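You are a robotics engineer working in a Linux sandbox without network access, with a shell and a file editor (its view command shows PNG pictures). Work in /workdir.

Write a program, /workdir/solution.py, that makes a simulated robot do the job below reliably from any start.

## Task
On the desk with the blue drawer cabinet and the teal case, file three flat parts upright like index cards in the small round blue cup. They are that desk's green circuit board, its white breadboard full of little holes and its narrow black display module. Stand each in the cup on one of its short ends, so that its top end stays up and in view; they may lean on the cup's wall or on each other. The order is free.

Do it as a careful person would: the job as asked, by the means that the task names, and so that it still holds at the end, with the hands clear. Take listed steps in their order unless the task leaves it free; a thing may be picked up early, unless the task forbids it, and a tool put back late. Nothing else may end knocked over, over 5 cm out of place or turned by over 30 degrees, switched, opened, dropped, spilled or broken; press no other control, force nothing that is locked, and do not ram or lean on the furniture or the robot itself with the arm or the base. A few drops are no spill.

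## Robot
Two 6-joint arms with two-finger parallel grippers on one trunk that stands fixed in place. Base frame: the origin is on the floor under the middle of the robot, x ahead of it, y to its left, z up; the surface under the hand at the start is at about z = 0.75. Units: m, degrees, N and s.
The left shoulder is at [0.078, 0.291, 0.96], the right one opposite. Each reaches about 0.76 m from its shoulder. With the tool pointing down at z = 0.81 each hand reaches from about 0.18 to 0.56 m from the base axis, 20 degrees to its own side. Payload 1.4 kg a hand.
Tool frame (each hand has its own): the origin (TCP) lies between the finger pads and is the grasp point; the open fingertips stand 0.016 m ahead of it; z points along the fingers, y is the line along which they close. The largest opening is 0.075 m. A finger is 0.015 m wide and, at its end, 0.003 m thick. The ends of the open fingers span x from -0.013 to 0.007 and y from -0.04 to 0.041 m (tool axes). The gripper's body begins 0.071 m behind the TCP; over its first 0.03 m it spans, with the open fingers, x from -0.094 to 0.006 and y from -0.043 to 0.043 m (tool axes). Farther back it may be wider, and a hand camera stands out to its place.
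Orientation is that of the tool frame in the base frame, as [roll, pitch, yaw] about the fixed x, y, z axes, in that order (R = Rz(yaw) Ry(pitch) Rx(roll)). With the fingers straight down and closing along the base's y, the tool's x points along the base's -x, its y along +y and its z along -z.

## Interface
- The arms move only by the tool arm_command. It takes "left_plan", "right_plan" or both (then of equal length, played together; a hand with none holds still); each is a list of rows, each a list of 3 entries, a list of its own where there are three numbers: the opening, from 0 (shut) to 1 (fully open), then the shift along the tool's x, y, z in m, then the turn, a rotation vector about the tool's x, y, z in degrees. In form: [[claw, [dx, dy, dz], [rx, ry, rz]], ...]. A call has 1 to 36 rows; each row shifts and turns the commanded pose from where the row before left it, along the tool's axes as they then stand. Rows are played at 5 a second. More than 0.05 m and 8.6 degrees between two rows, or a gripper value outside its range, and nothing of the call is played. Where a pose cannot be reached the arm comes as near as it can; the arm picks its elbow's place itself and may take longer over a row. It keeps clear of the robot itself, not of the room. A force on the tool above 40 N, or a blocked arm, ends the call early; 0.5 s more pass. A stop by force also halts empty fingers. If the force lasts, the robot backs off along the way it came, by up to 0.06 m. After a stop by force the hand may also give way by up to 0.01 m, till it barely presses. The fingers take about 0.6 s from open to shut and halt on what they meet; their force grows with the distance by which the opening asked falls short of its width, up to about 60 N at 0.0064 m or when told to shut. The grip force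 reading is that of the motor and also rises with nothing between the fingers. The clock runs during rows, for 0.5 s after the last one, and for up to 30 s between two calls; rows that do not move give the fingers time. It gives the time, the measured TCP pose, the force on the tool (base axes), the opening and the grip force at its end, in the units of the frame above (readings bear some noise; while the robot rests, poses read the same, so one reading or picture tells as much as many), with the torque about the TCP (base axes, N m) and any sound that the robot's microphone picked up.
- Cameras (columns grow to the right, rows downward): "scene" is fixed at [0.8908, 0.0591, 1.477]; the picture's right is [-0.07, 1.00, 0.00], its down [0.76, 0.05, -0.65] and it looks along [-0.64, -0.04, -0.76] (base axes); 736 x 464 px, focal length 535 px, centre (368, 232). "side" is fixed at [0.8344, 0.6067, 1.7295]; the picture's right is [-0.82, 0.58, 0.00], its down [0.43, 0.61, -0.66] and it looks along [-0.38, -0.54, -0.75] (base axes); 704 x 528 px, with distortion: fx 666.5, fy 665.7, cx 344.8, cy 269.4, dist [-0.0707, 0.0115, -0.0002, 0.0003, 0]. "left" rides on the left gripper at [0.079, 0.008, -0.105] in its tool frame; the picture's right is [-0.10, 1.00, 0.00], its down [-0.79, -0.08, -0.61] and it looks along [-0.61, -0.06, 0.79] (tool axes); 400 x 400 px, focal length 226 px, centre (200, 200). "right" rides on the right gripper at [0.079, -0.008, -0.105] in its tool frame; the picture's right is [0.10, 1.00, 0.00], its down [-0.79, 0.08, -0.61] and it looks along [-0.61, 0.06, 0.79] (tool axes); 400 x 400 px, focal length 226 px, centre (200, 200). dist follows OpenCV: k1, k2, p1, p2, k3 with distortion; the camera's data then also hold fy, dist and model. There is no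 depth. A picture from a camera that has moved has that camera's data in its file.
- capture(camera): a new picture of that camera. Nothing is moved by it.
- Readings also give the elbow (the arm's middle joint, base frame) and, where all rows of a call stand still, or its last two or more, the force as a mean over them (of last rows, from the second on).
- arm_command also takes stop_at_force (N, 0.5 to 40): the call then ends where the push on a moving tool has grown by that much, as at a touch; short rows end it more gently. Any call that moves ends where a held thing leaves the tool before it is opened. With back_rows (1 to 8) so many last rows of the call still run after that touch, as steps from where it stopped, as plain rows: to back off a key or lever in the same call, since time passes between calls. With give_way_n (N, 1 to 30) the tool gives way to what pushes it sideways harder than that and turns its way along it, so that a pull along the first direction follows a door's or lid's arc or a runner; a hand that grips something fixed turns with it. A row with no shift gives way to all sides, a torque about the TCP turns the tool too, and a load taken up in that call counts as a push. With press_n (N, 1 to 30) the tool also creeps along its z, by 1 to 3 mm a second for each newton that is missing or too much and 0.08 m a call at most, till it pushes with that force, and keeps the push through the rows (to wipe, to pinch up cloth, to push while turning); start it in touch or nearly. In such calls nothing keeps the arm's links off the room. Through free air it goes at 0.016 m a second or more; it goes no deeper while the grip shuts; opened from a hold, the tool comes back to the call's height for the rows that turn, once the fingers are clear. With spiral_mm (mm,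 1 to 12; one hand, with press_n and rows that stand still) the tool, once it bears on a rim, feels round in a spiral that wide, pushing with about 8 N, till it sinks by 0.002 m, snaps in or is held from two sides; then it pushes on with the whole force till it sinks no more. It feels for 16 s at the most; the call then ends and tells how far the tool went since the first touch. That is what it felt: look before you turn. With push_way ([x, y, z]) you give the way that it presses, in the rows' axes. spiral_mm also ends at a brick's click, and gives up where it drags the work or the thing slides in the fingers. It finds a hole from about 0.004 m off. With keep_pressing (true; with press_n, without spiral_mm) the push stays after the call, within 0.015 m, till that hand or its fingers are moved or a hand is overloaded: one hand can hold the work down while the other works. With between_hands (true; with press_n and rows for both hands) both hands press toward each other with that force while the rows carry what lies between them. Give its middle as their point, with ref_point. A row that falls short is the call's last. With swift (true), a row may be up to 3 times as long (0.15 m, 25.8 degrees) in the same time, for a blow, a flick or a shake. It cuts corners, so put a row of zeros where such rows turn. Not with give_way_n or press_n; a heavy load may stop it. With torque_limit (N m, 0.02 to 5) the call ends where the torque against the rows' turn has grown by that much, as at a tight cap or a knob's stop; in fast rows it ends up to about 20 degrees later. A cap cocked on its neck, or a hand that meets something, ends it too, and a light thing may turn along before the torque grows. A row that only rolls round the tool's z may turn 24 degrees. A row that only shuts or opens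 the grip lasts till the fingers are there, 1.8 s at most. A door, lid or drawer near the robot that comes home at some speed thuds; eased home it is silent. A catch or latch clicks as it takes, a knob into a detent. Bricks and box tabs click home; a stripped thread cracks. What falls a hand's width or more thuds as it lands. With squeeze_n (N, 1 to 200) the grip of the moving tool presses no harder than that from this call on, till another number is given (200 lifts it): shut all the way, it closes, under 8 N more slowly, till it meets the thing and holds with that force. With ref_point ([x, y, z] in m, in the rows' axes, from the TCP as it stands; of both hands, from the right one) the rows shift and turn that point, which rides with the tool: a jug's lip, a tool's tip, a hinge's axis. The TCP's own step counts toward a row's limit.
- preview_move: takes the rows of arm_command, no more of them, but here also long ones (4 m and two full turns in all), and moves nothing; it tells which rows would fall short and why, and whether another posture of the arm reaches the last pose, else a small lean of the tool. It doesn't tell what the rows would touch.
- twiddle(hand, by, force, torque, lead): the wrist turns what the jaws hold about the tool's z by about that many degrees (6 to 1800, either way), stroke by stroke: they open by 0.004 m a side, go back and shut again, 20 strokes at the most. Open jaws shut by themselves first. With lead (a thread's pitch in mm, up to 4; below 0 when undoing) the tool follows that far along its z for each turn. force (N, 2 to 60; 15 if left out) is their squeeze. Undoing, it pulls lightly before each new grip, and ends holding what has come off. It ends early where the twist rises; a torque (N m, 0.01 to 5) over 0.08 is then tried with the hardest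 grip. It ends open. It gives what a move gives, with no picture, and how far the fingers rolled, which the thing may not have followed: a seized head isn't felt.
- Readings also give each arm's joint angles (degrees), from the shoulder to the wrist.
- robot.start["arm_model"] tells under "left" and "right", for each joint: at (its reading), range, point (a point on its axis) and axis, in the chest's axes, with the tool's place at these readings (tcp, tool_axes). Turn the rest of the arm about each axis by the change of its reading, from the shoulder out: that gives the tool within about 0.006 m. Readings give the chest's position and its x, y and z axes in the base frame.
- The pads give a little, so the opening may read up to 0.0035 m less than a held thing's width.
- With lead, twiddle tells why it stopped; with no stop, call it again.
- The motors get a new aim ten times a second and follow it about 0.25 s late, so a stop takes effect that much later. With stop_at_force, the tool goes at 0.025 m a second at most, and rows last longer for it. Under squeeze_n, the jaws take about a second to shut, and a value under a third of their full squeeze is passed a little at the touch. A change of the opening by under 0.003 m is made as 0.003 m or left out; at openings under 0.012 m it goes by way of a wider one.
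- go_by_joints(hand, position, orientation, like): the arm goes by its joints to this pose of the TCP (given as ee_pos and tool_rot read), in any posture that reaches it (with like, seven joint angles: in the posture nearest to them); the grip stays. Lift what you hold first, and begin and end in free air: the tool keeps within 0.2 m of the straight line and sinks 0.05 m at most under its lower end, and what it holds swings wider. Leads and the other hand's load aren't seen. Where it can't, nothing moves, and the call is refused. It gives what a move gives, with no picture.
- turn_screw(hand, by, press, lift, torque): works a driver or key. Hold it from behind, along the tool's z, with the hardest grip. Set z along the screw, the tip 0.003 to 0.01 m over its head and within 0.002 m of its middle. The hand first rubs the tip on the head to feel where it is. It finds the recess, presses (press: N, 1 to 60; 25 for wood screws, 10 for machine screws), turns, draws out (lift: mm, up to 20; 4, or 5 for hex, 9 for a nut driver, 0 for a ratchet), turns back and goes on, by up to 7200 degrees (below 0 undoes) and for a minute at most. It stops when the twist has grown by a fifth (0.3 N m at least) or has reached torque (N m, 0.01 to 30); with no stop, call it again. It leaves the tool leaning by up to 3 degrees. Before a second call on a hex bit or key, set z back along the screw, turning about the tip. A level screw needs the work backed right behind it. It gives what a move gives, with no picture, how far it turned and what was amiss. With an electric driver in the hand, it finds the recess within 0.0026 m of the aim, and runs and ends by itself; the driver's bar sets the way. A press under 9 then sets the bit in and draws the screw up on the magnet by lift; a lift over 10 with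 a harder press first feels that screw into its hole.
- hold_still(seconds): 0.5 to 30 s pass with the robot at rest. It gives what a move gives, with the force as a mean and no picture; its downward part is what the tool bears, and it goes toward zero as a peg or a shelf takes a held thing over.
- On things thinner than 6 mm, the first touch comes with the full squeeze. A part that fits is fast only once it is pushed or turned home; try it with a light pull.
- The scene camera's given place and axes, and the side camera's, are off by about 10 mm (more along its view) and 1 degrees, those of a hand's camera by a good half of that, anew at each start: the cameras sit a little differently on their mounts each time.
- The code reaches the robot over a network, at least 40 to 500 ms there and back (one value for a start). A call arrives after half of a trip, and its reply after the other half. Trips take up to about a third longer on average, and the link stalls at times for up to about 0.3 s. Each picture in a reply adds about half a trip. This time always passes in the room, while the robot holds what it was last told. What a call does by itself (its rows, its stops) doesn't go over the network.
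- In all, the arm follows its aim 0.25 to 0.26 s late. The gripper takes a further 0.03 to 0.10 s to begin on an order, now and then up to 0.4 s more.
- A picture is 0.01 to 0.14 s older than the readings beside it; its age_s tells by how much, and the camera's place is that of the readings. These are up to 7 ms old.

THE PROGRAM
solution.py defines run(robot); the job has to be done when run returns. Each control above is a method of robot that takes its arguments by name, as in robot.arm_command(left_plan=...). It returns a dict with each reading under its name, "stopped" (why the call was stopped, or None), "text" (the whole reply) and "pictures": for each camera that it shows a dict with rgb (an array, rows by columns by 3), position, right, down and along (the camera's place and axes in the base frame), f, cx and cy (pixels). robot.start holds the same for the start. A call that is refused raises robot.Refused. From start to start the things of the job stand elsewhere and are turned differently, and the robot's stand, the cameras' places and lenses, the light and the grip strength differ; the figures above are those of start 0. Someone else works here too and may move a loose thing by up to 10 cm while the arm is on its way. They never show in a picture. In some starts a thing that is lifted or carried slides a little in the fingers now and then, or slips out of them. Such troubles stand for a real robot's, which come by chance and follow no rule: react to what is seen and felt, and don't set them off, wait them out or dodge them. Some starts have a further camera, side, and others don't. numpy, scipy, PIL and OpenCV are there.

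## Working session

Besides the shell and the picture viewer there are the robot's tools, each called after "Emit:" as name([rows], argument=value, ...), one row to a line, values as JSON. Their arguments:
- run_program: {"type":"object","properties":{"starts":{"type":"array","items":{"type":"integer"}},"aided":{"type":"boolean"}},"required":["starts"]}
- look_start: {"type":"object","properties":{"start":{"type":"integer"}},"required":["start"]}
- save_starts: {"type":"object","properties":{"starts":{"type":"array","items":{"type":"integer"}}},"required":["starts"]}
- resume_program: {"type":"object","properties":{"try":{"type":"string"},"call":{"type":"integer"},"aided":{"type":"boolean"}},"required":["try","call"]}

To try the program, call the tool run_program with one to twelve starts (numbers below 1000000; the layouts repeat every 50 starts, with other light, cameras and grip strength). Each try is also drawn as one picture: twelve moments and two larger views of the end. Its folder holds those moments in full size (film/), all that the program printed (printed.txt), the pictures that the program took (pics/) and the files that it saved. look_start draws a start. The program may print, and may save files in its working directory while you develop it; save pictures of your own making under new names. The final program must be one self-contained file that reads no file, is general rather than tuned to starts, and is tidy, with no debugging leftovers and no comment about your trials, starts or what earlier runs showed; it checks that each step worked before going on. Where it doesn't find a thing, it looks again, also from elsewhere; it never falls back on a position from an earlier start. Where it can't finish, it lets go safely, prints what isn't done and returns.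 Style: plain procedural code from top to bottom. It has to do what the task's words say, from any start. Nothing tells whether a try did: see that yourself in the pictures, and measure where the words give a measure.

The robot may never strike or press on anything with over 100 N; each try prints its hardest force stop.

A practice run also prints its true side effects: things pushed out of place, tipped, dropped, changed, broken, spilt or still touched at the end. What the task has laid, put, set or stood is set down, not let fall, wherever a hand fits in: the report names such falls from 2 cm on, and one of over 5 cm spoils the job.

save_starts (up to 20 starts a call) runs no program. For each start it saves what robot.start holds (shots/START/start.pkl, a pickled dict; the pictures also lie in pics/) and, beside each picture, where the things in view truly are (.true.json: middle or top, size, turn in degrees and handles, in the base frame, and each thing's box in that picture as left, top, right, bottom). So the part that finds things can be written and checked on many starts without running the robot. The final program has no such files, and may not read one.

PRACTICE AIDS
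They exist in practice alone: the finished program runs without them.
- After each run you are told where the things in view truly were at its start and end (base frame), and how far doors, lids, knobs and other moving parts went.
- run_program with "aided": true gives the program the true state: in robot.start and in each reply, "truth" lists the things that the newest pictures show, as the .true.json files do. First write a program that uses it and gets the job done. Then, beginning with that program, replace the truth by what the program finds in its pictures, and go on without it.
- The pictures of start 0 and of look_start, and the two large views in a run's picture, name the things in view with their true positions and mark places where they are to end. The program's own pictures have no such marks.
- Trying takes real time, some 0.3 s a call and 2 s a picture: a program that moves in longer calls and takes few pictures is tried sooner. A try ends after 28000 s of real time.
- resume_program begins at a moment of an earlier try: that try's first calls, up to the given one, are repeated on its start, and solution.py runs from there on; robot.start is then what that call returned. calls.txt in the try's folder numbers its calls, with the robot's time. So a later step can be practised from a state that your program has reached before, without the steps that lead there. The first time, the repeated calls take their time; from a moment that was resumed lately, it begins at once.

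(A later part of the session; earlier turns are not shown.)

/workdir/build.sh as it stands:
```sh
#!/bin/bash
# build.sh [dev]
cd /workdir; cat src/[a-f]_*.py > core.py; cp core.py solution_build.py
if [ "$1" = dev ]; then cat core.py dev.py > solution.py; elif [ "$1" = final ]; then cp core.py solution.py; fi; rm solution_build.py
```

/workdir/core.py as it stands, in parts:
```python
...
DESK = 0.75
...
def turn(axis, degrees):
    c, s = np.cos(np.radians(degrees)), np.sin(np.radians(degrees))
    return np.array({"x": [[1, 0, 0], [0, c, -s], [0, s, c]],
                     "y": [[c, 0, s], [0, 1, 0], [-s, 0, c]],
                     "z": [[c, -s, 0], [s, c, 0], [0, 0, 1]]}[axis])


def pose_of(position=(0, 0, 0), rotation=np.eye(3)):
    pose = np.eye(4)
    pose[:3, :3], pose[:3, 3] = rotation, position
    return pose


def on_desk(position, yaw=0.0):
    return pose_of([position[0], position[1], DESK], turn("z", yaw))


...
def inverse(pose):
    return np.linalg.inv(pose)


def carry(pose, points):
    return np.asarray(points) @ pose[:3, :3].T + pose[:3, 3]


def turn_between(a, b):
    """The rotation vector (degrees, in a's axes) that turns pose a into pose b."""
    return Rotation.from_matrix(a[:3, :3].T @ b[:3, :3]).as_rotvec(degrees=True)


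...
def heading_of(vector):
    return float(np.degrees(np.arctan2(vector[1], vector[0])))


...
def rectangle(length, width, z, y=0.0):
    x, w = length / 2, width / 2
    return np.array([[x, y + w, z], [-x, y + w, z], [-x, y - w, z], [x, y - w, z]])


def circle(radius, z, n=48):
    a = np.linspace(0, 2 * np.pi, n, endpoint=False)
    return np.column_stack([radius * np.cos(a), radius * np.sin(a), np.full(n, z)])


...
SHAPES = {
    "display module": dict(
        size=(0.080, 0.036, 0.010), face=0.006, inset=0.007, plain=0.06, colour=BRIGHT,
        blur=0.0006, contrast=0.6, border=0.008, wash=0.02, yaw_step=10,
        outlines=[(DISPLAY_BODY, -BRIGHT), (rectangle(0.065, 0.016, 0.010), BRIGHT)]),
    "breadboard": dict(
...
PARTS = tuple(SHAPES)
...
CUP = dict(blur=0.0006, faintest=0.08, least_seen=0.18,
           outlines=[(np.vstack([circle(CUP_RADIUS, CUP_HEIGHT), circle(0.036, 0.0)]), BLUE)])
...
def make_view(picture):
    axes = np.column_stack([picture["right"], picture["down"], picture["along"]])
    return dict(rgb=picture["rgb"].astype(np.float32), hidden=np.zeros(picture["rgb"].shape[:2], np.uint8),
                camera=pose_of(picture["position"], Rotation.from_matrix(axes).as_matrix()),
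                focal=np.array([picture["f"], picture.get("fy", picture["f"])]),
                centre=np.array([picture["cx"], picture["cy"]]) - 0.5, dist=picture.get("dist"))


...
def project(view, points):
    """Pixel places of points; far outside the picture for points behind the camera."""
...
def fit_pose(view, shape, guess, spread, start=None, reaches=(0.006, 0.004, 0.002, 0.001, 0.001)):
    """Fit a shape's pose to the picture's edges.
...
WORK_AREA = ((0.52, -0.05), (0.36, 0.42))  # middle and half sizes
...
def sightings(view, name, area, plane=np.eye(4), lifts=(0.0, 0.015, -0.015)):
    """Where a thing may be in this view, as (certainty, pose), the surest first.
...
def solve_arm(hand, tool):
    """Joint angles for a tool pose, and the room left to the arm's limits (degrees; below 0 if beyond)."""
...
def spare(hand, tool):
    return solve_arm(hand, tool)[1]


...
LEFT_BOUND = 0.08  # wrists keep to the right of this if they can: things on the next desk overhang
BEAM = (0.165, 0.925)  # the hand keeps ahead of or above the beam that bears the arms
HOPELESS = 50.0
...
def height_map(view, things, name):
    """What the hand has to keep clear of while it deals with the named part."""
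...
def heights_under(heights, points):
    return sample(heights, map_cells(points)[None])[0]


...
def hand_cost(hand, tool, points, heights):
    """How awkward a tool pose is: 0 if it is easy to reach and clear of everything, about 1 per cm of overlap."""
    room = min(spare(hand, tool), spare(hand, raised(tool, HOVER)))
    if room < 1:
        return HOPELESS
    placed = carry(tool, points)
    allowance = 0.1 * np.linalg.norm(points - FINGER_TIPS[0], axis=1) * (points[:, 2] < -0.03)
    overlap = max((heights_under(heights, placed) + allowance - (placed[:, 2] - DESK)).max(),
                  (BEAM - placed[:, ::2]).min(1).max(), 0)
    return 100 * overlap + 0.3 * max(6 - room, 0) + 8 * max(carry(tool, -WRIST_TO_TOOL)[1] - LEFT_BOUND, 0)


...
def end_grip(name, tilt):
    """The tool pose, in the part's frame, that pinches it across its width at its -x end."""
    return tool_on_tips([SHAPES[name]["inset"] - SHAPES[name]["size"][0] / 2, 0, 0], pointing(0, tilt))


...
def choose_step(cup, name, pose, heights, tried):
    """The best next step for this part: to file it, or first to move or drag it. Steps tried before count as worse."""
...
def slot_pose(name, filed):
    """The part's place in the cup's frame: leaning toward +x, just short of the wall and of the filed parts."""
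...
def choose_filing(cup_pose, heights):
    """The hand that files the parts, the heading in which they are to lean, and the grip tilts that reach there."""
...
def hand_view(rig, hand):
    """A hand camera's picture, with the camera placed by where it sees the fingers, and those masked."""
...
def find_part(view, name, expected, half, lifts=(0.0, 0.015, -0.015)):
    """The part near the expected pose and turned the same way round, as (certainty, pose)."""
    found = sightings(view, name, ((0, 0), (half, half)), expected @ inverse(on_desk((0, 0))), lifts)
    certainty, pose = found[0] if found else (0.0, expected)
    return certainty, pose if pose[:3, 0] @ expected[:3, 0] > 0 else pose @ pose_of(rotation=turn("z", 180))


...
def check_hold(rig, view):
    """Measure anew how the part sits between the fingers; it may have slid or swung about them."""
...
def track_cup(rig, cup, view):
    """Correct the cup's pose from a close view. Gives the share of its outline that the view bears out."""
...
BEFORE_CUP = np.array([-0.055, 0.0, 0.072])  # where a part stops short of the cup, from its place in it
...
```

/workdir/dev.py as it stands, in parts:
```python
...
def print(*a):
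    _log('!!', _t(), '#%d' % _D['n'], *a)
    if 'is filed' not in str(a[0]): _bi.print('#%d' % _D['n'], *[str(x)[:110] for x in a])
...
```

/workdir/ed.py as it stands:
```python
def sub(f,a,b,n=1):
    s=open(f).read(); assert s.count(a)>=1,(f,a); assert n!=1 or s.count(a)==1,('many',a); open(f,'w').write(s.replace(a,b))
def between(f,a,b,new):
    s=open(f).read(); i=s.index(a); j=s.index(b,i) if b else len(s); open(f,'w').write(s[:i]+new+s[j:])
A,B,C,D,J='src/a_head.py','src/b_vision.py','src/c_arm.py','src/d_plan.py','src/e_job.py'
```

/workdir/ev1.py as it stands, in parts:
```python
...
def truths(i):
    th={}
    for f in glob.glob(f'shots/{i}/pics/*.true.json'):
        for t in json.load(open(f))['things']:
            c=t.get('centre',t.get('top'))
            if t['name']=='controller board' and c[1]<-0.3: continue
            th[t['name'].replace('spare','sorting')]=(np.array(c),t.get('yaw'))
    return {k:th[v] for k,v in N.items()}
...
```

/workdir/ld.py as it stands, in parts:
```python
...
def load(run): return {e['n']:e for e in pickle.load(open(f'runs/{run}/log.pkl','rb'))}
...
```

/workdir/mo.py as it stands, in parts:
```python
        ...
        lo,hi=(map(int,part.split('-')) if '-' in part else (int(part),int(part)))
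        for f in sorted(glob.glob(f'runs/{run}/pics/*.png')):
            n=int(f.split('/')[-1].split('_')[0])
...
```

View /workdir/v/a.png

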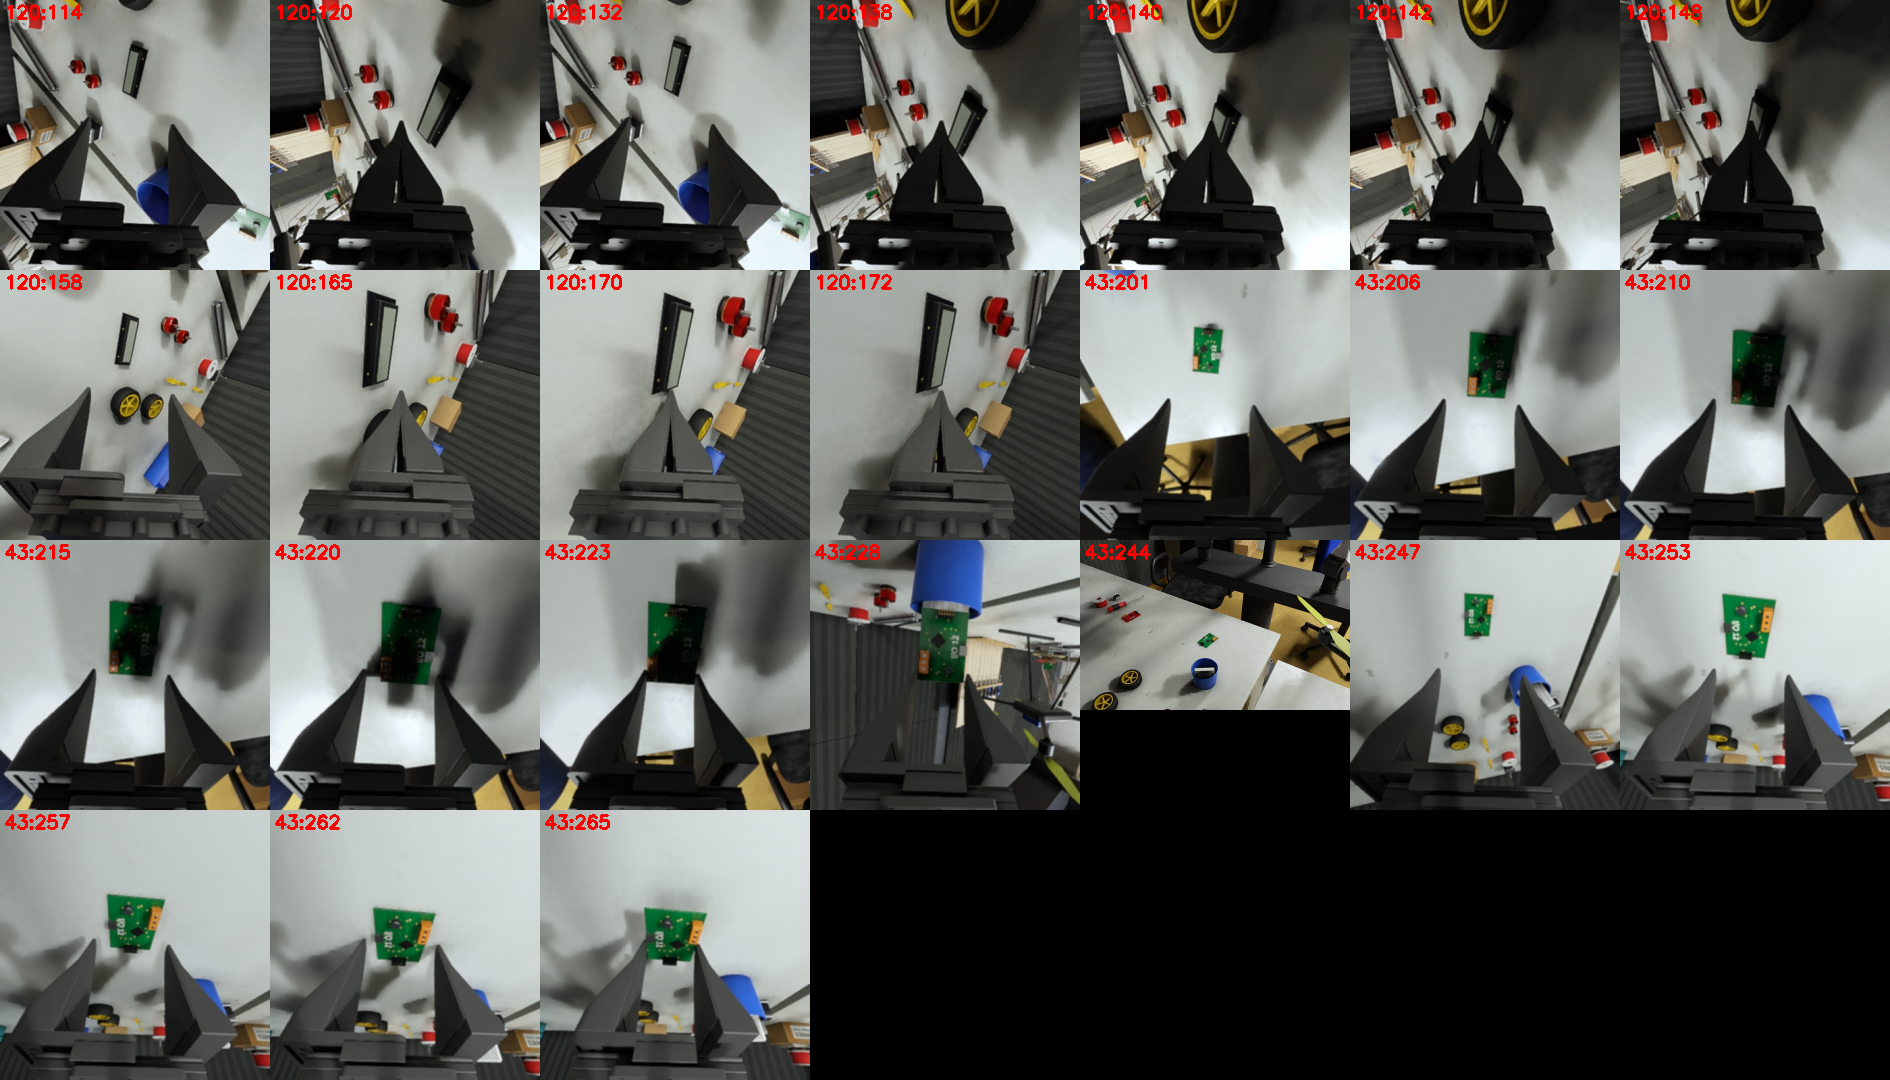

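```bash
cd /workdir; python3 - <<'EOF'
import json,glob,numpy as np,cv2
import core as S
np.set_printoptions(precision=3,suppress=True,linewidth=160)
def cam(n,c='right'):
    j=json.load(open(f'runs/019_start43/pics/{n:03d}_{c}.json'))
    return S.pose_of(j['position'],S.Rotation.from_matrix(np.column_stack([j['right'],j['down'],j['along']])).as_matrix())
mount=S.pose_of([0.079,-0.008,-0.105],S.Rotation.from_matrix(np.column_stack([[0.10,1,0],[-0.79,0.08,-0.61],[-0.61,0.06,0.79]])).as_matrix())
for n in (115,118,122,126,130,173,176,179,182,186,220,223,228,325,328,331,336,341,347,349,351):
    t=cam(n)@S.inverse(mount); q,room=S.solve_arm('right',t)
    print(n,t[:3,3],'q',q.round(0),'room %.1f'%room,'lean %.0f'%np.degrees(np.arccos(-t[2,2])))
cupp=S.on_desk((0.619,0.062)); H=np.zeros((360,420),np.float32)
c=S.choose_filing(cupp,H); print(c)
filed={}
for name in S.PARTS:
    slot=S.slot_pose(name,filed); filed[name]=slot
    for tilt in S.FILING_TILTS:
        print(name,tilt,[round(S.spare('right',S.on_desk((0.619,0.062),c['way'])@S.pose_of(o)@slot@S.end_grip(name,tilt)),1) for o in (S.BEFORE_CUP,[0,0,0.066],[0,0,0.028],[0,0,0])])
EOF
```

```text
115 [0.581 0.051 0.911] q [ 34.  42.  89. -19.  -1.  -0.] room 32.9 lean 68
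118 [0.627 0.081 0.915] q [34. 55. 62. -3. -1.  1.] room 12.5 lean 66
122 [0.628 0.079 0.889] q [34. 57. 66. -9.  1. -0.] room 14.6 lean 66
126 [0.628 0.077 0.873] q [ 34.  58.  68. -13.   0.   1.] room 16.1 lean 67
130 [0.628 0.078 0.859] q [ 34.  59.  68. -14.  -0.   1.] room 16.1 lean 67
173 [0.578 0.049 0.915] q [ 35.  41.  86. -13.  -2.   4.] room 30.5 lean 65
176 [0.622 0.079 0.912] q [35. 54. 64. -3. -3.  4.] room 13.4 lean 65
179 [0.622 0.075 0.89 ] q [34. 55. 67. -8. -2.  3.] room 15.5 lean 65
182 [0.623 0.073 0.874] q [ 34.  56.  70. -12.  -2.   4.] room 17.3 lean 66
186 [0.622 0.073 0.857] q [ 34.  58.  72. -16.  -1.   4.] room 18.8 lean 67
220 [0.43  0.005 0.774] q [ 47.  47.  90.  35.  -7. 116.] room 1.6 lean 11
223 [0.429 0.002 0.802] q [ 46.  43.  90.  39.  -7. 117.] room 1.4 lean 11
228 [0.57  0.038 0.903] q [ 34.  40.  91. -16.  -1.   1.] room 35.2 lean 65
325 [ 0.39  -0.005  0.774] q [ 50.  41. 101.  31.  -7. 112.] room 5.7 lean 10
328 [ 0.388 -0.007  0.803] q [ 50.  37. 101.  35.  -7. 113.] room 5.4 lean 11
331 [0.565 0.043 0.905] q [ 34.  39.  95. -22.  -1.   1.] room 38.5 lean 68
336 [0.612 0.069 0.906] q [34. 51. 69. -5.  1.  2.] room 17.2 lean 64
341 [0.615 0.069 0.886] q [ 33.  53.  71. -10.   2.   2.] room 18.5 lean 65
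347 [0.612 0.065 0.883] q [ 33.  53.  73. -11.   2.   2.] room 20.0 lean 65
349 [0.613 0.066 0.868] q [ 33.  54.  73. -12.   2.   2.] room 20.0 lean 65
351 [0.613 0.067 0.851] q [ 33.  56.  74. -16.   2.   2.] room 20.7 lean 65
{'hand': 'right', 'way': 32.926487185830844, 'tilts': [14, 10]}
display module 14 [np.float64(24.7), np.float64(7.2), np.float64(9.2), np.float64(10.0)]
display module 10 [np.float64(29.3), np.float64(11.7), np.float64(13.3), np.float64(13.8)]
display module 19 [np.float64(18.5), np.float64(1.2), np.float64(3.5), np.float64(4.6)]
display module 5 [np.float64(34.4), np.float64(16.6), np.float64(17.7), np.float64(17.9)]
display module 0 [np.float64(37.5), np.float64(19.6), np.float64(20.4), np.float64(20.4)]
breadboard 14 [np.float64(28.1), np.float64(10.7), np.float64(12.7), np.float64(13.6)]
breadboard 10 [np.float64(32.7), np.float64(15.1), np.float64(16.9), np.float64(17.5)]
breadboard 19 [np.float64(21.9), np.float64(4.6), np.float64(7.0), np.float64(8.2)]
breadboard 5 [np.float64(37.9), np.float64(20.1), np.float64(21.4), np.float64(21.6)]
breadboard 0 [np.float64(41.0), np.float64(23.1), np.float64(24.1), np.float64(24.1)]
circuit board 14 [np.float64(33.3), np.float64(15.8), np.float64(17.6), np.float64(18.3)]
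circuit board 10 [np.float64(37.9), np.float64(20.2), np.float64(21.7), np.float64(22.1)]
circuit board 19 [np.float64(27.1), np.float64(9.8), np.float64(12.0), np.float64(13.0)]
circuit board 5 [np.float64(43.0), np.float64(25.1), np.float64(26.1), np.float64(26.1)]
circuit board 0 [np.float64(46.0), np.float64(28.0), np.float64(28.8), np.float64(28.6)]
```

```bash
cd /workdir; cat > e10.py <<'EOF'
import json,glob,numpy as np,cv2
import core as S
from core import *
np.set_printoptions(precision=3,suppress=True,linewidth=160)
RUN='019_start43'
def pic(n,c='right'):
    f=f'runs/{RUN}/pics/{n:03d}_{c}'; j=json.load(open(f+'.json')); j['rgb']=cv2.imread(f+'.png')[...,::-1]; return j
class R:
    n=0
    def capture(s,camera): return dict(pictures={camera:pic(s.n,camera)})
mount=pose_of([0.079,-0.008,-0.105],Rotation.from_matrix(np.column_stack([[0.10,1,0],[-0.79,0.08,-0.61],[-0.61,0.06,0.79]])).as_matrix())
r=R(); rig=dict(robot=r,readings={'right_grip_width':0.075},held=None,mount={'right':mount},fingers={'right':(np.eye(4),0.3)})
def hv(n,w):
    r.n=n; rig['readings']['right_grip_width']=w; return hand_view(rig,'right')
for n in (0,11,18,195): v=hv(n,0.075)
print('fingers',rig['fingers']['right'][0][:3,3],rig['fingers']['right'][1])
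f=sightings(v,'cup',((0.619,0.062),(0.15,0.15))); way=33
cup=dict(pose=f[0][1]@pose_of(rotation=turn('z',way-heading_of(f[0][1][:3,0])))); print('cup',cup['pose'][:3,3])
name='circuit board'
v=hv(220,0.065); grip=end_grip(name,10); c,part=find_part(v,name,v['tool']@inverse(grip),0.06); print('220',c,(inverse(part)@v['tool']@inverse(grip))[:3,3])
rig['held']=dict(name=name,hand='right',pose=inverse(grip))
ims=[]
for n in (223,228):
    v=hv(n,0.045); old=rig['held']['pose']; check_hold(rig,v); new=rig['held']['pose']
    print(n,'hold change',(inverse(old)@new)[:3,3],turn_between(old,new),fit_pose(v,SHAPES[name],v['tool']@new,(0.001,)*3+(1,)*3)[1])
    im=np.uint8(v['rgb'][...,::-1]).copy(); im=cv2.resize(im,None,fx=2,fy=2)
    for P,col in ((old,(255,255,0)),(new,(0,0,255))):
        cv2.polylines(im,[np.int32(2*project(v,carry(v['tool']@P,rectangle(0.0686,0.045,0.0012))))],True,col,1)
    ims.append(im)
o=cup['pose']; print('track',track_cup(rig,cup,v),cup['pose'][:3,3]-o[:3,3],turn_between(o,cup['pose']))
for q in project(v,carry(cup['pose'],CUP['outlines'][0][0])): cv2.circle(ims[-1],tuple(np.int32(2*q).tolist()),1,(0,255,255),-1)
filed={}
for k in PARTS: filed[k]=slot_pose(k,filed)
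for off in (BEFORE_CUP,BEFORE_CUP+[0,.035,0],[0,0,0.066]):
    t=cup['pose']@pose_of(off)@filed[name]@inverse(rig['held']['pose']); print(t[:3,3],solve_arm('right',t))
cv2.imwrite('v/a.png',np.hstack(ims)[:520])
EOF
python3 e10.py
```

```text
fingers [-0.009 -0.002 -0.007] 0.713862094807656
cup [0.628 0.074 0.767]
220 0.5703902925763811 [ 0.     0.003 -0.001]
223 hold change [-0.001  0.    -0.001] [0.541 1.253 0.144] 0.8958333333333334
228 hold change [-0.003  0.    -0.017] [ 1.42  24.036 -0.448] 0.7551020408163265
track 0.9782608695652174 [-0.002 -0.002  0.003] [ 0.006 -0.26  -0.   ]
[0.565 0.039 0.918] (array([33.992, 53.138, 48.399, 37.276, -0.304,  1.294]), np.float64(5.0640490333412895))
[0.546 0.068 0.917] (array([37.75 , 53.837, 47.338, 37.714, -2.777, -1.536]), np.float64(4.597106619786185))
[0.612 0.069 0.915] (array([33.885, 64.434, 30.043, 44.335, -0.233,  1.375]), np.float64(-11.975767229744507))
```

View /workdir/v/a.png

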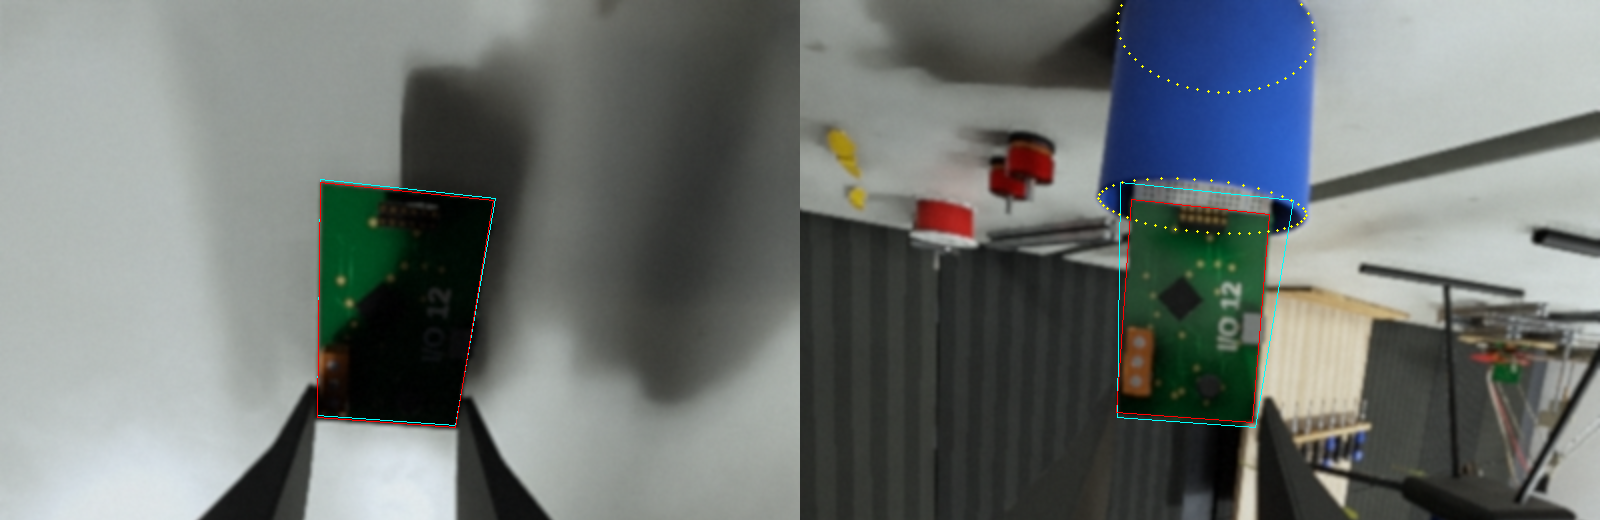

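```bash
cd /workdir; cp core.py core_old.py; python3 - <<'EOF'
from ed import *
sub(D,'BEAM = (0.165, 0.925)','BEAM = (0.177, 0.93)')
sub(D,'''    overlap = max((heights_under(heights, placed) + allowance - (placed[:, 2] - DESK)).max(),
                  (BEAM - placed[:, ::2]).min(1).max(), 0)''','''    overlap = max((heights_under(heights, placed) + allowance - (placed[:, 2] - DESK)).max(),
                  2.5 * (BEAM - placed[:, ::2]).min(1).max(), 0)''')
EOF
./build.sh; cat > e11.py <<'EOF'
import core,core_old,pickle,sys,numpy as np
from core import *
from ev1 import truths
from multiprocessing import Pool
np.set_printoptions(precision=3,suppress=True,linewidth=170)
K={'breadboard':'breadboard','display module':'display','circuit board':'circuit board','cup':'cup'}
def one(i):
    s=pickle.load(open(f'shots/{i}/start.pkl','rb')); v=make_view(s['pictures']['scene']); T=truths(i); out=[]
    th={n:on_desk(T[k][0],T[k][1]) for n,k in K.items()}
    c=sightings(v,'cup',WORK_AREA)[0][1]; eye=v['camera'][:3,3]; c=eye+(c[:3,3]-eye)*(DESK-eye[2])/(c[2,3]-eye[2]); v['camera'][:2,3]+=th['cup'][:2,3]-c[:2]
    HC=height_map(v,th,'cup'); cups=[M.choose_filing(th['cup'],HC) for M in (core_old,core)]
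    if cups[0]!=cups[1]: out.append(f'{i} cup {cups}')
    for n in PARTS:
        H=height_map(v,th,n); r=[]
        for M,cup in zip((core_old,core),cups):
            st=M.choose_step(cup,n,th[n],H,[]); r.append((st['kind'],st['hand'],round(float(st['cost']),1)))
        if r[0][:2]!=r[1][:2] or abs(r[0][2]-r[1][2])>0.5: out.append(f'{i} {n} {th[n][:2,3]} {r}')
        del th[n]
    return out
if __name__=='__main__':
    with Pool(4) as p:
        for o in p.map(one,range(40)):
            for l in o: print(l)
EOF
OMP_NUM_THREADS=1 OPENBLAS_NUM_THREADS=1 timeout 560 python3 e11.py
```

```text
(no output)
```

```bash
cd /workdir; ./build.sh final; diff solution.py solution_019.py
```

```text
645c645
< BEAM = (0.177, 0.93)  # the hand keeps ahead of or above the beam that bears the arms
---
> BEAM = (0.165, 0.925)  # the hand keeps ahead of or above the beam that bears the arms
699c699
<                   2.5 * (BEAM - placed[:, ::2]).min(1).max(), 0)
---
>                   (BEAM - placed[:, ::2]).min(1).max(), 0)
```

Emit:
run_program(starts=[99,93,96,97,90,92,94,98,170,105,111,123], aided=false)

```text
start 99: the program ran to its end; ended at 574 s after 332 calls; force stops 0; side effects: none; picture: runs/021_start99/film.png
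truly, at the start (base frame, m): breadboard middle [0.491, -0.046, 0.754], turned 108.0 degrees; spare cup top [0.422, 0.04, 0.754], turned -119.0 degrees; controller board middle [0.515, 0.095, 0.755], turned 150.0 degrees; display module middle [0.583, 0.011, 0.755], turned -32.0 degrees; sorting cup middle [0.422, 0.04, 0.78], turned -119.0 degrees; stepper motor middle [0.435, 0.286, 0.779], turned -124.0 degrees; drone motor middle [0.538, 0.241, 0.767], turned -127.0 degrees; quadcopter propeller middle [0.318, 0.424, 1.052], turned to 0.0 degrees (shut 0.0, open 360.0); drone motor middle [0.576, 0.281, 0.767], turned -138.0 degrees; robot wheel middle [0.636, 0.098, 0.762], turned -111.0 degrees; robot wheel middle [0.703, 0.164, 0.762], turned -142.0 degrees
truly, at the end (base frame, m): breadboard middle [0.433, 0.05, 0.796], turned -136.0 degrees; spare cup top [0.424, 0.042, 0.754], turned -120.0 degrees; controller board middle [0.424, 0.042, 0.789], turned 44.0 degrees; display module middle [0.439, 0.058, 0.794], turned -136.0 degrees; quadcopter propeller middle [0.318, 0.424, 1.052], turned to 0.0 degrees (shut 0.0, open 360.0); battery pack middle [0.259, 0.628, 1.048], turned -115.0 degrees; stepper motor middle [0.435, 0.286, 0.779], turned -124.0 degrees; quadcopter middle [0.24, 0.636, 0.898], turned -115.0 degrees
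truly, parts that move: quadcopter propeller turns from 0 (shut) to 360 (open) degrees: 0 at the start, 0 to 0 on the way, 0 at the end
display module: things lie elsewhere than on the map
display module: it is no longer where it was
The display module is filed.
The breadboard is filed.
The circuit board is filed.

start 93: the program ran to its end; ended at 332 s after 200 calls; force stops 0; side effects: none; picture: runs/021_start93/film.png
truly, at the start (base frame, m): breadboard middle [0.541, -0.209, 0.754], turned 105.0 degrees; spare cup top [0.619, 0.062, 0.754], turned 83.0 degrees; controller board middle [0.461, -0.023, 0.755], turned -18.0 degrees; display module middle [0.569, -0.031, 0.755], turned -159.0 degrees; servo middle [0.448, -0.542, 0.764], turned 176.0 degrees; screwdriver middle [0.456, -0.467, 0.761], turned 164.0 degrees; wire reel middle [0.519, -0.565, 0.768], turned 166.0 degrees; controller board middle [0.51, -0.384, 0.755], turned 170.0 degrees; quadcopter propeller middle [0.575, 0.325, 1.052], turned to 0.0 degrees (shut 0.0, open 360.0); ball bearing middle [0.537, -0.766, 0.826], turned -128.0 degrees; sorting cup middle [0.619, 0.062, 0.78], turned 83.0 degrees
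truly, at the end (base frame, m): breadboard middle [0.631, 0.067, 0.796], turned 33.0 degrees; spare cup top [0.619, 0.062, 0.754], turned 83.0 degrees; controller board middle [0.619, 0.062, 0.789], turned -145.0 degrees; display module middle [0.638, 0.074, 0.794], turned 33.0 degrees; quadcopter propeller middle [0.575, 0.325, 1.052], turned to 0.0 degrees (shut 0.0, open 360.0)
truly, parts that move: quadcopter propeller turns from 0 (shut) to 360 (open) degrees: 0 at the start, 0 to 0 on the way, 0 at the end
display module: things lie elsewhere than on the map
The display module is filed.
The breadboard is filed.
The circuit board is filed.

start 96: the program ran to its end; ended at 382 s after 198 calls; force stops 0; side effects: none; picture: runs/021_start96/film.png
truly, at the start (base frame, m): breadboard middle [0.33, -0.25, 0.754], turned 115.0 degrees; spare cup top [0.374, 0.156, 0.754], turned 161.0 degrees; controller board middle [0.365, -0.025, 0.755], turned 134.0 degrees; display module middle [0.309, -0.134, 0.755], turned 76.0 degrees; sorting cup middle [0.374, 0.156, 0.78], turned 161.0 degrees; robot wheel middle [0.512, -0.131, 0.762], turned -156.0 degrees; controller board middle [0.46, -0.384, 0.755], turned 170.0 degrees; stepper motor middle [0.502, 0.145, 0.779], turned -169.0 degrees; drone motor middle [0.543, 0.04, 0.767], turned -172.0 degrees; robot wheel middle [0.606, -0.131, 0.762], turned 173.0 degrees; screwdriver middle [0.406, -0.467, 0.761], turned 164.0 degrees; drone motor middle [0.598, 0.041, 0.767], turned 176.0 degrees; servo middle [0.398, -0.542, 0.764], turned 176.0 degrees; quadcopter propeller middle [0.525, 0.325, 1.052], turned to 0.0 degrees (shut 0.0, open 360.0); wire reel middle [0.469, -0.565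, 0.768], turned 166.0 degrees; propeller middle [0.688, -0.052, 0.753], turned -175.0 degrees
truly, at the end (base frame, m): breadboard middle [0.382, 0.169, 0.796], turned -123.0 degrees; spare cup top [0.375, 0.157, 0.754], turned 161.0 degrees; controller board middle [0.376, 0.159, 0.789], turned 57.0 degrees; display module middle [0.387, 0.176, 0.794], turned 57.0 degrees; quadcopter propeller middle [0.525, 0.325, 1.052], turned to 0.0 degrees (shut 0.0, open 360.0); sorting cup middle [0.375, 0.157, 0.78], turned 161.0 degrees
truly, parts that move: quadcopter propeller turns from 0 (shut) to 360 (open) degrees: 0 at the start, 0 to 0 on the way, 0 at the end
display module: things lie elsewhere than on the map
display module: it is no longer where it was
circuit board: the right arm was stopped: stopped in row 4 (right hand): the held thing left the tool; the commanded pose is now the measured one
The display module is filed.
The breadboard is filed.
The circuit board is filed.

start 97: the program ran to its end; ended at 455 s after 267 calls; force stops 0; side effects: none; picture: runs/021_start97/film.png
truly, at the start (base frame, m): breadboard middle [0.38, -0.208, 0.754], turned -97.0 degrees; spare cup top [0.305, 0.173, 0.754], turned -12.0 degrees; controller board middle [0.382, -0.068, 0.755], turned 17.0 degrees; display module middle [0.408, 0.049, 0.755], turned 0.0 degrees; sorting cup middle [0.305, 0.173, 0.78], turned -12.0 degrees; stepper motor middle [0.501, 0.195, 0.779], turned -169.0 degrees; robot wheel middle [0.51, -0.081, 0.762], turned -156.0 degrees; drone motor middle [0.542, 0.09, 0.767], turned -172.0 degrees; controller board middle [0.46, -0.334, 0.755], turned 170.0 degrees; drone motor middle [0.597, 0.091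, 0.767], turned 176.0 degrees; robot wheel middle [0.604, -0.081, 0.762], turned 173.0 degrees; quadcopter propeller middle [0.525, 0.375, 1.052], turned to 0.0 degrees (shut 0.0, open 360.0); screwdriver middle [0.406, -0.417, 0.761], turned 164.0 degrees; propeller middle [0.686, -0.002, 0.753], turned -175.0 degrees
truly, at the end (base frame, m): breadboard middle [0.311, 0.185, 0.796], turned -114.0 degrees; spare cup top [0.307, 0.174, 0.754], turned -11.0 degrees; controller board middle [0.306, 0.174, 0.789], turned 66.0 degrees; display module middle [0.317, 0.193, 0.794], turned 66.0 degrees; quadcopter propeller middle [0.525, 0.375, 1.052], turned to 0.0 degrees (shut 0.0, open 360.0); sorting cup middle [0.307, 0.174, 0.78], turned -11.0 degrees
truly, parts that move: quadcopter propeller turns from 0 (shut) to 360 (open) degrees: 0 at the start, 0 to 0 on the way, 0 at the end
display module: things lie elsewhere than on the map
display module: the fingers didn't come down beside it
The display module is filed.
The breadboard is filed.
The circuit board is filed.

start 90: the program ran to its end; ended at 599 s after 325 calls; force stops 0; side effects: none; picture: runs/021_start90/film.png
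truly, at the start (base frame, m): breadboard middle [0.61, -0.136, 0.754], turned 129.0 degrees; controller board middle [0.581, 0.101, 0.755], turned -154.0 degrees; display module middle [0.66, -0.023, 0.755], turned 31.0 degrees; sorting cup middle [0.402, 0.03, 0.78], turned -124.0 degrees; quadcopter propeller middle [0.318, 0.424, 1.052], turned to 0.0 degrees (shut 0.0, open 360.0); stepper motor middle [0.586, 0.231, 0.779], turned -124.0 degrees; drone motor middle [0.688, 0.186, 0.767], turned -127.0 degrees
truly, at the end (base frame, m): breadboard middle [0.412, 0.044, 0.796], turned 49.0 degrees; spare cup top [0.405, 0.033, 0.754], turned -123.0 degrees; controller board middle [0.405, 0.034, 0.789], turned 49.0 degrees; display module middle [0.419, 0.05, 0.794], turned -131.0 degrees; quadcopter propeller middle [0.318, 0.424, 1.052], turned to 0.0 degrees (shut 0.0, open 360.0); quadcopter propeller middle [0.028, 0.559, 1.052], turned to 0.0 degrees (shut 0.0, open 360.0); battery pack middle [0.259, 0.628, 1.048], turned -115.0 degrees; quadcopter middle [0.24, 0.636, 0.898], turned -115.0 degrees; quadcopter arming switch middle [0.198, 0.656, 1.048], turned to -0.0 degrees (shut 0.0, open 50.0); sorting cup middle [0.405, 0.033, 0.78], turned -123.0 degrees
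truly, parts that move: quadcopter propeller turns from 0 (shut) to 360 (open) degrees: 0 at the start, 0 to 0 on the way, 0 at the end; quadcopter propeller turns from 0 (shut) to 360 (open) degrees: 0 at the start, 0 to 0 on the way, 0 at the end; quadcopter propeller turns from 0 (shut) to 360 (open) degrees: 0 at the start, 0 to 0 on the way, 0 at the end; quadcopter arming switch turns from 0 (shut) to 50 (open) degrees: -0 at the start, -0 to -0 on the way, -0 at the end
display module: things lie elsewhere than on the map
display module: it is no longer where it was
The display module is filed.
The breadboard is filed.
The circuit board is filed.

start 92: the program ran to its end; ended at 722 s after 398 calls; force stops 0; side effects: none; picture: runs/021_start92/film.png
truly, at the start (base frame, m): breadboard middle [0.48, -0.25, 0.754], turned 91.0 degrees; spare cup top [0.595, 0.083, 0.754], turned -71.0 degrees; controller board middle [0.505, -0.107, 0.755], turned 71.0 degrees; display module middle [0.652, -0.25, 0.755], turned -101.0 degrees; controller board middle [0.66, -0.334, 0.755], turned 170.0 degrees; servo middle [0.598, -0.492, 0.764], turned 176.0 degrees; screwdriver middle [0.606, -0.417, 0.761], turned 164.0 degrees; sorting cup middle [0.595, 0.083, 0.78], turned -71.0 degrees; wire reel middle [0.669, -0.515, 0.768], turned 166.0 degrees
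truly, at the end (base frame, m): breadboard middle [0.605, 0.092, 0.795], turned -144.0 degrees; spare cup top [0.596, 0.084, 0.754], turned -72.0 degrees; controller board middle [0.596, 0.083, 0.789], turned -144.0 degrees; display module middle [0.613, 0.096, 0.794], turned 36.0 degrees
truly, parts that move: quadcopter propeller turns from 0 (shut) to 360 (open) degrees: 0 at the start, 0 to 0 on the way, 0 at the end
display module: the right arm was stopped: stopped in row 5 (right hand): the held thing left the tool; the commanded pose is now the measured one
display module: the right arm was stopped: stopped in row 5 (right hand): the held thing left the tool; the commanded pose is now the measured one
display module: it is no longer where it was
circuit board: the right arm was stopped: stopped in row 4 (right hand): the held thing left the tool; the commanded pose is now the measured one
circuit board: the right arm was stopped: stopped in row 13 (right hand): the held thing left the tool; the commanded pose is now the measured one
The display module is filed.
The breadboard is filed.
The circuit board is filed.

start 94: the program ran to its end; ended at 390 s after 242 calls; force stops 0; side effects: none; picture: runs/021_start94/film.png
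truly, at the start (base frame, m): breadboard middle [0.308, -0.145, 0.754], turned 102.0 degrees; spare cup top [0.415, 0.17, 0.754], turned -176.0 degrees; controller board middle [0.498, 0.077, 0.755], turned -172.0 degrees; display module middle [0.514, -0.193, 0.755], turned 29.0 degrees; sorting cup middle [0.415, 0.17, 0.78], turned -176.0 degrees; quadcopter propeller middle [0.525, 0.325, 1.052], turned to 0.0 degrees (shut 0.0, open 360.0); stepper motor middle [0.622, 0.145, 0.779], turned -169.0 degrees; controller board middle [0.46, -0.384, 0.755], turned 170.0 degrees; robot wheel middle [0.631, -0.131, 0.762], turned -156.0 degrees; drone motor middle [0.662, 0.04, 0.767], turned -172.0 degrees; screwdriver middle [0.406, -0.467, 0.761], turned 164.0 degrees
truly, at the end (base frame, m): breadboard middle [0.423, 0.18, 0.796], turned -124.0 degrees; spare cup top [0.415, 0.17, 0.754], turned -176.0 degrees; controller board middle [0.417, 0.169, 0.789], turned -124.0 degrees; display module middle [0.427, 0.188, 0.794], turned -124.0 degrees; quadcopter propeller middle [0.525, 0.325, 1.052], turned to 0.0 degrees (shut 0.0, open 360.0); sorting cup middle [0.415, 0.17, 0.78], turned -176.0 degrees; quadcopter propeller middle [0.415, 0.625, 1.052], turned to 0.0 degrees (shut 0.0, open 360.0)
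truly, parts that move: quadcopter propeller turns from 0 (shut) to 360 (open) degrees: 0 at the start, 0 to 0 on the way, 0 at the end; quadcopter propeller turns from 0 (shut) to 360 (open) degrees: 0 at the start, 0 to 0 on the way, 0 at the end; quadcopter propeller turns from 0 (shut) to 360 (open) degrees: 0 at the start, 0 to 0 on the way, 0 at the end
display module: it is no longer where it was
The display module is filed.
The breadboard is filed.
The circuit board is filed.

start 98: the program ran to its end; ended at 569 s after 323 calls; force stops 0; side effects: none; picture: runs/021_start98/film.png
truly, at the start (base frame, m): breadboard middle [0.571, -0.139, 0.754], turned 2.0 degrees; spare cup top [0.529, 0.153, 0.754], turned -30.0 degrees; controller board middle [0.483, -0.017, 0.755], turned 2.0 degrees; display module middle [0.701, -0.16, 0.755], turned 180.0 degrees; sorting cup middle [0.529, 0.153, 0.78], turned -30.0 degrees; controller board middle [0.46, -0.334, 0.755], turned 170.0 degrees; quadcopter propeller middle [0.525, 0.375, 1.052], turned to 0.0 degrees (shut 0.0, open 360.0); screwdriver middle [0.406, -0.417, 0.761], turned 164.0 degrees; servo middle [0.398, -0.492, 0.764], turned 176.0 degrees; wire reel middle [0.469, -0.515, 0.768], turned 166.0 degrees; stepper motor middle [0.775, 0.195, 0.779], turned -169.0 degrees
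truly, at the end (base frame, m): breadboard middle [0.538, 0.162, 0.796], turned -134.0 degrees; spare cup top [0.529, 0.153, 0.754], turned -30.0 degrees; controller board middle [0.53, 0.15, 0.789], turned -133.0 degrees; display module middle [0.544, 0.169, 0.794], turned 46.0 degrees; quadcopter propeller middle [0.525, 0.375, 1.052], turned to 0.0 degrees (shut 0.0, open 360.0)
truly, parts that move: quadcopter propeller turns from 0 (shut) to 360 (open) degrees: 0 at the start, 0 to 0 on the way, 0 at the end
display module: things lie elsewhere than on the map
display module: it is out of reach
The display module is filed.
The breadboard is filed.
The circuit board is filed.

start 170: the program ran to its end; ended at 719 s after 424 calls; force stops 0; side effects: none; picture: runs/021_start170/film.png
truly, at the start (base frame, m): breadboard middle [0.554, -0.203, 0.754], turned 146.0 degrees; spare cup top [0.646, -0.009, 0.754], turned -8.0 degrees; controller board middle [0.468, 0.044, 0.755], turned 33.0 degrees; display module middle [0.734, -0.025, 0.755], turned -76.0 degrees; servo middle [0.448, -0.542, 0.764], turned 176.0 degrees; screwdriver middle [0.456, -0.467, 0.761], turned 164.0 degrees; wire reel middle [0.519, -0.565, 0.768], turned 166.0 degrees; quadcopter propeller middle [0.575, 0.325, 1.052], turned to 0.0 degrees (shut 0.0, open 360.0); controller board middle [0.51, -0.384, 0.755], turned 170.0 degrees; sorting cup middle [0.646, -0.009, 0.78], turned -8.0 degrees; servo middle [0.53, -0.767, 0.899], turned -121.0 degrees; ball bearing middle [0.519, -0.799, 0.826], turned -126.0 degrees
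truly, at the end (base frame, m): breadboard middle [0.662, 0.006, 0.796], turned 27.0 degrees; spare cup top [0.65, 0.001, 0.754], turned -3.0 degrees; controller board middle [0.65, 0.002, 0.789], turned -153.0 degrees; display module middle [0.67, 0.011, 0.794], turned 27.0 degrees; quadcopter propeller middle [0.575, 0.325, 1.052], turned to 0.0 degrees (shut 0.0, open 360.0)
truly, parts that move: quadcopter propeller turns from 0 (shut) to 360 (open) degrees: 0 at the start, 0 to 0 on the way, 0 at the end
display module: things lie elsewhere than on the map
display module: the right arm was stopped: stopped in row 4 (right hand): the held thing left the tool; the commanded pose is now the measured one
The display module is filed.
The breadboard is filed.
The circuit board is filed.

start 105: the program ran to its end; ended at 516 s after 321 calls; force stops 0; side effects: none; picture: runs/021_start105/film.png
truly, at the start (base frame, m): breadboard middle [0.52, -0.14, 0.754], turned 154.0 degrees; spare cup top [0.459, 0.153, 0.754], turned -33.0 degrees; controller board middle [0.577, -0.054, 0.755], turned -178.0 degrees; display module middle [0.62, 0.053, 0.755], turned 178.0 degrees; sorting cup middle [0.459, 0.153, 0.78], turned -33.0 degrees; quadcopter propeller middle [0.318, 0.424, 1.052], turned to 0.0 degrees (shut 0.0, open 360.0); stepper motor middle [0.56, 0.257, 0.779], turned -124.0 degrees; drone motor middle [0.662, 0.212, 0.767], turned -127.0 degrees; drone motor middle [0.7, 0.252, 0.767], turned -138.0 degrees
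truly, at the end (base frame, m): breadboard middle [0.468, 0.165, 0.796], turned -131.0 degrees; spare cup top [0.46, 0.155, 0.754], turned -33.0 degrees; controller board middle [0.461, 0.156, 0.789], turned 49.0 degrees; display module middle [0.474, 0.172, 0.794], turned 49.0 degrees; quadcopter propeller middle [0.318, 0.424, 1.052], turned to 0.0 degrees (shut 0.0, open 360.0); quadcopter propeller middle [0.028, 0.559, 1.052], turned to 0.0 degrees (shut 0.0, open 360.0); battery pack middle [0.259, 0.628, 1.048], turned -115.0 degrees; sorting cup middle [0.46, 0.155, 0.78], turned -33.0 degrees; quadcopter middle [0.24, 0.636, 0.898], turned -115.0 degrees
truly, parts that move: quadcopter propeller turns from 0 (shut) to 360 (open) degrees: 0 at the start, 0 to 0 on the way, 0 at the end; quadcopter propeller turns from 0 (shut) to 360 (open) degrees: 0 at the start, 0 to 0 on the way, 0 at the end; quadcopter propeller turns from 0 (shut) to 360 (open) degrees: 0 at the start, 0 to 0 on the way, 0 at the end
display module: the right arm was stopped: stopped in row 4 (right hand): the held thing left the tool; the commanded pose is now the measured one
The display module is filed.
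The breadboard is filed.
The circuit board is filed.

start 111: the program ran to its end; ended at 568 s after 295 calls; force stops 0; side effects: none; picture: runs/021_start111/film.png
truly, at the start (base frame, m): breadboard middle [0.396, -0.074, 0.754], turned 144.0 degrees; spare cup top [0.505, 0.158, 0.754], turned -10.0 degrees; controller board middle [0.504, 0.019, 0.755], turned 82.0 degrees; display module middle [0.68, 0.043, 0.755], turned 140.0 degrees; quadcopter propeller middle [0.525, 0.375, 1.052], turned to 0.0 degrees (shut 0.0, open 360.0); sorting cup middle [0.505, 0.158, 0.78], turned -10.0 degrees; controller board middle [0.46, -0.334, 0.755], turned 170.0 degrees; screwdriver middle [0.406, -0.417, 0.761], turned 164.0 degrees; servo middle [0.398, -0.492, 0.764], turned 176.0 degrees; wire reel middle [0.469, -0.515, 0.768], turned 166.0 degrees; robot wheel middle [0.755, -0.081, 0.762], turned -156.0 degrees
truly, at the end (base frame, m): breadboard middle [0.514, 0.167, 0.796], turned 46.0 degrees; spare cup top [0.505, 0.158, 0.754], turned -10.0 degrees; controller board middle [0.507, 0.157, 0.789], turned -133.0 degrees; display module middle [0.521, 0.173, 0.794], turned 46.0 degrees; quadcopter propeller middle [0.525, 0.375, 1.052], turned to 0.0 degrees (shut 0.0, open 360.0)
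truly, parts that move: quadcopter propeller turns from 0 (shut) to 360 (open) degrees: 0 at the start, 0 to 0 on the way, 0 at the end
display module: the right arm was stopped: stopped in row 4 (right hand): the held thing left the tool; the commanded pose is now the measured one
The display module is filed.
The breadboard is filed.
The circuit board is filed.

start 123: the program ran to its end; ended at 539 s after 293 calls; force stops 0; side effects: none; picture: runs/021_start123/film.png
truly, at the start (base frame, m): breadboard middle [0.658, -0.093, 0.754], turned 99.0 degrees; spare cup top [0.419, 0.083, 0.754], turned -56.0 degrees; controller board middle [0.519, 0.002, 0.755], turned 28.0 degrees; display module middle [0.594, 0.074, 0.755], turned 162.0 degrees; sorting cup middle [0.419, 0.083, 0.78], turned -56.0 degrees; stepper motor middle [0.564, 0.253, 0.779], turned -124.0 degrees; quadcopter propeller middle [0.318, 0.424, 1.052], turned to 0.0 degrees (shut 0.0, open 360.0); drone motor middle [0.666, 0.208, 0.767], turned -127.0 degrees; drone motor middle [0.704, 0.248, 0.767], turned -138.0 degrees; robot wheel middle [0.765, 0.065, 0.762], turned -111.0 degrees
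truly, at the end (base frame, m): breadboard middle [0.43, 0.092, 0.796], turned -133.0 degrees; spare cup top [0.42, 0.083, 0.754], turned -56.0 degrees; controller board middle [0.422, 0.083, 0.789], turned -133.0 degrees; display module middle [0.435, 0.1, 0.794], turned 47.0 degrees; quadcopter propeller middle [0.318, 0.424, 1.052], turned to 0.0 degrees (shut 0.0, open 360.0); quadcopter propeller middle [0.028, 0.559, 1.052], turned to 0.0 degrees (shut 0.0, open 360.0); battery pack middle [0.258, 0.628, 1.048], turned -115.0 degrees; sorting cup middle [0.42, 0.083, 0.78], turned -56.0 degrees; quadcopter middle [0.24, 0.636, 0.898], turned -115.0 degrees
truly, parts that move: quadcopter propeller turns from 0 (shut) to 360 (open) degrees: 0 at the start, 0 to 0 on the way, 0 at the end; quadcopter propeller turns from 0 (shut) to 360 (open) degrees: 0 at the start, 0 to 0 on the way, 0 at the end; quadcopter propeller turns from 0 (shut) to 360 (open) degrees: 0 at the start, 0 to 0 on the way, 0 at the end
The display module is filed.
The breadboard is filed.
The circuit board is filed.
```

```bash
cd /workdir; cat > ends.py <<'EOF'
import cv2,glob,json,re,sys,numpy as np
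import core as S
run=sys.argv[1]; ims=[]
for a in sys.argv[2:]:
    s,x,y=a.split(','); d=f'runs/{run}_start{s}'
    f=sorted(glob.glob(d+'/film/*.png'))[-1]; im=cv2.imread(f)
    j=json.load(open(d+'/pics/000_scene.json')); j['rgb']=cv2.imread(d+'/pics/000_scene.png'); v=S.make_view(j)
    k=im.shape[1]/j['rgb'].shape[1]; u,w=np.int32(S.project(v,np.array([[float(x),float(y),0.79]]))[0]*k)
    p=cv2.copyMakeBorder(im,70,70,70,70,0); c=cv2.resize(p[w+10:w+130,u+10:u+130],(250,250),interpolation=cv2.INTER_CUBIC)
    h=cv2.resize(cv2.imread(sorted(glob.glob(d+'/pics/*.png'))[-1])[0:200,100:300],(250,250))[::-1,::-1]
    c=np.vstack([c,h]); cv2.putText(c,s,(4,18),0,0.6,(0,0,255),2); ims.append(c)
cv2.imwrite('v/a.png',np.vstack([np.hstack(ims[:6]),np.hstack(ims[6:])]))
EOF
python3 ends.py 021 99,.424,.042 93,.619,.062 96,.375,.157 97,.307,.174 90,.405,.033 92,.596,.084 94,.415,.17 98,.529,.153 170,.65,0 105,.46,.155 111,.505,.158 123,.42,.083
```

```text
(no output)
```

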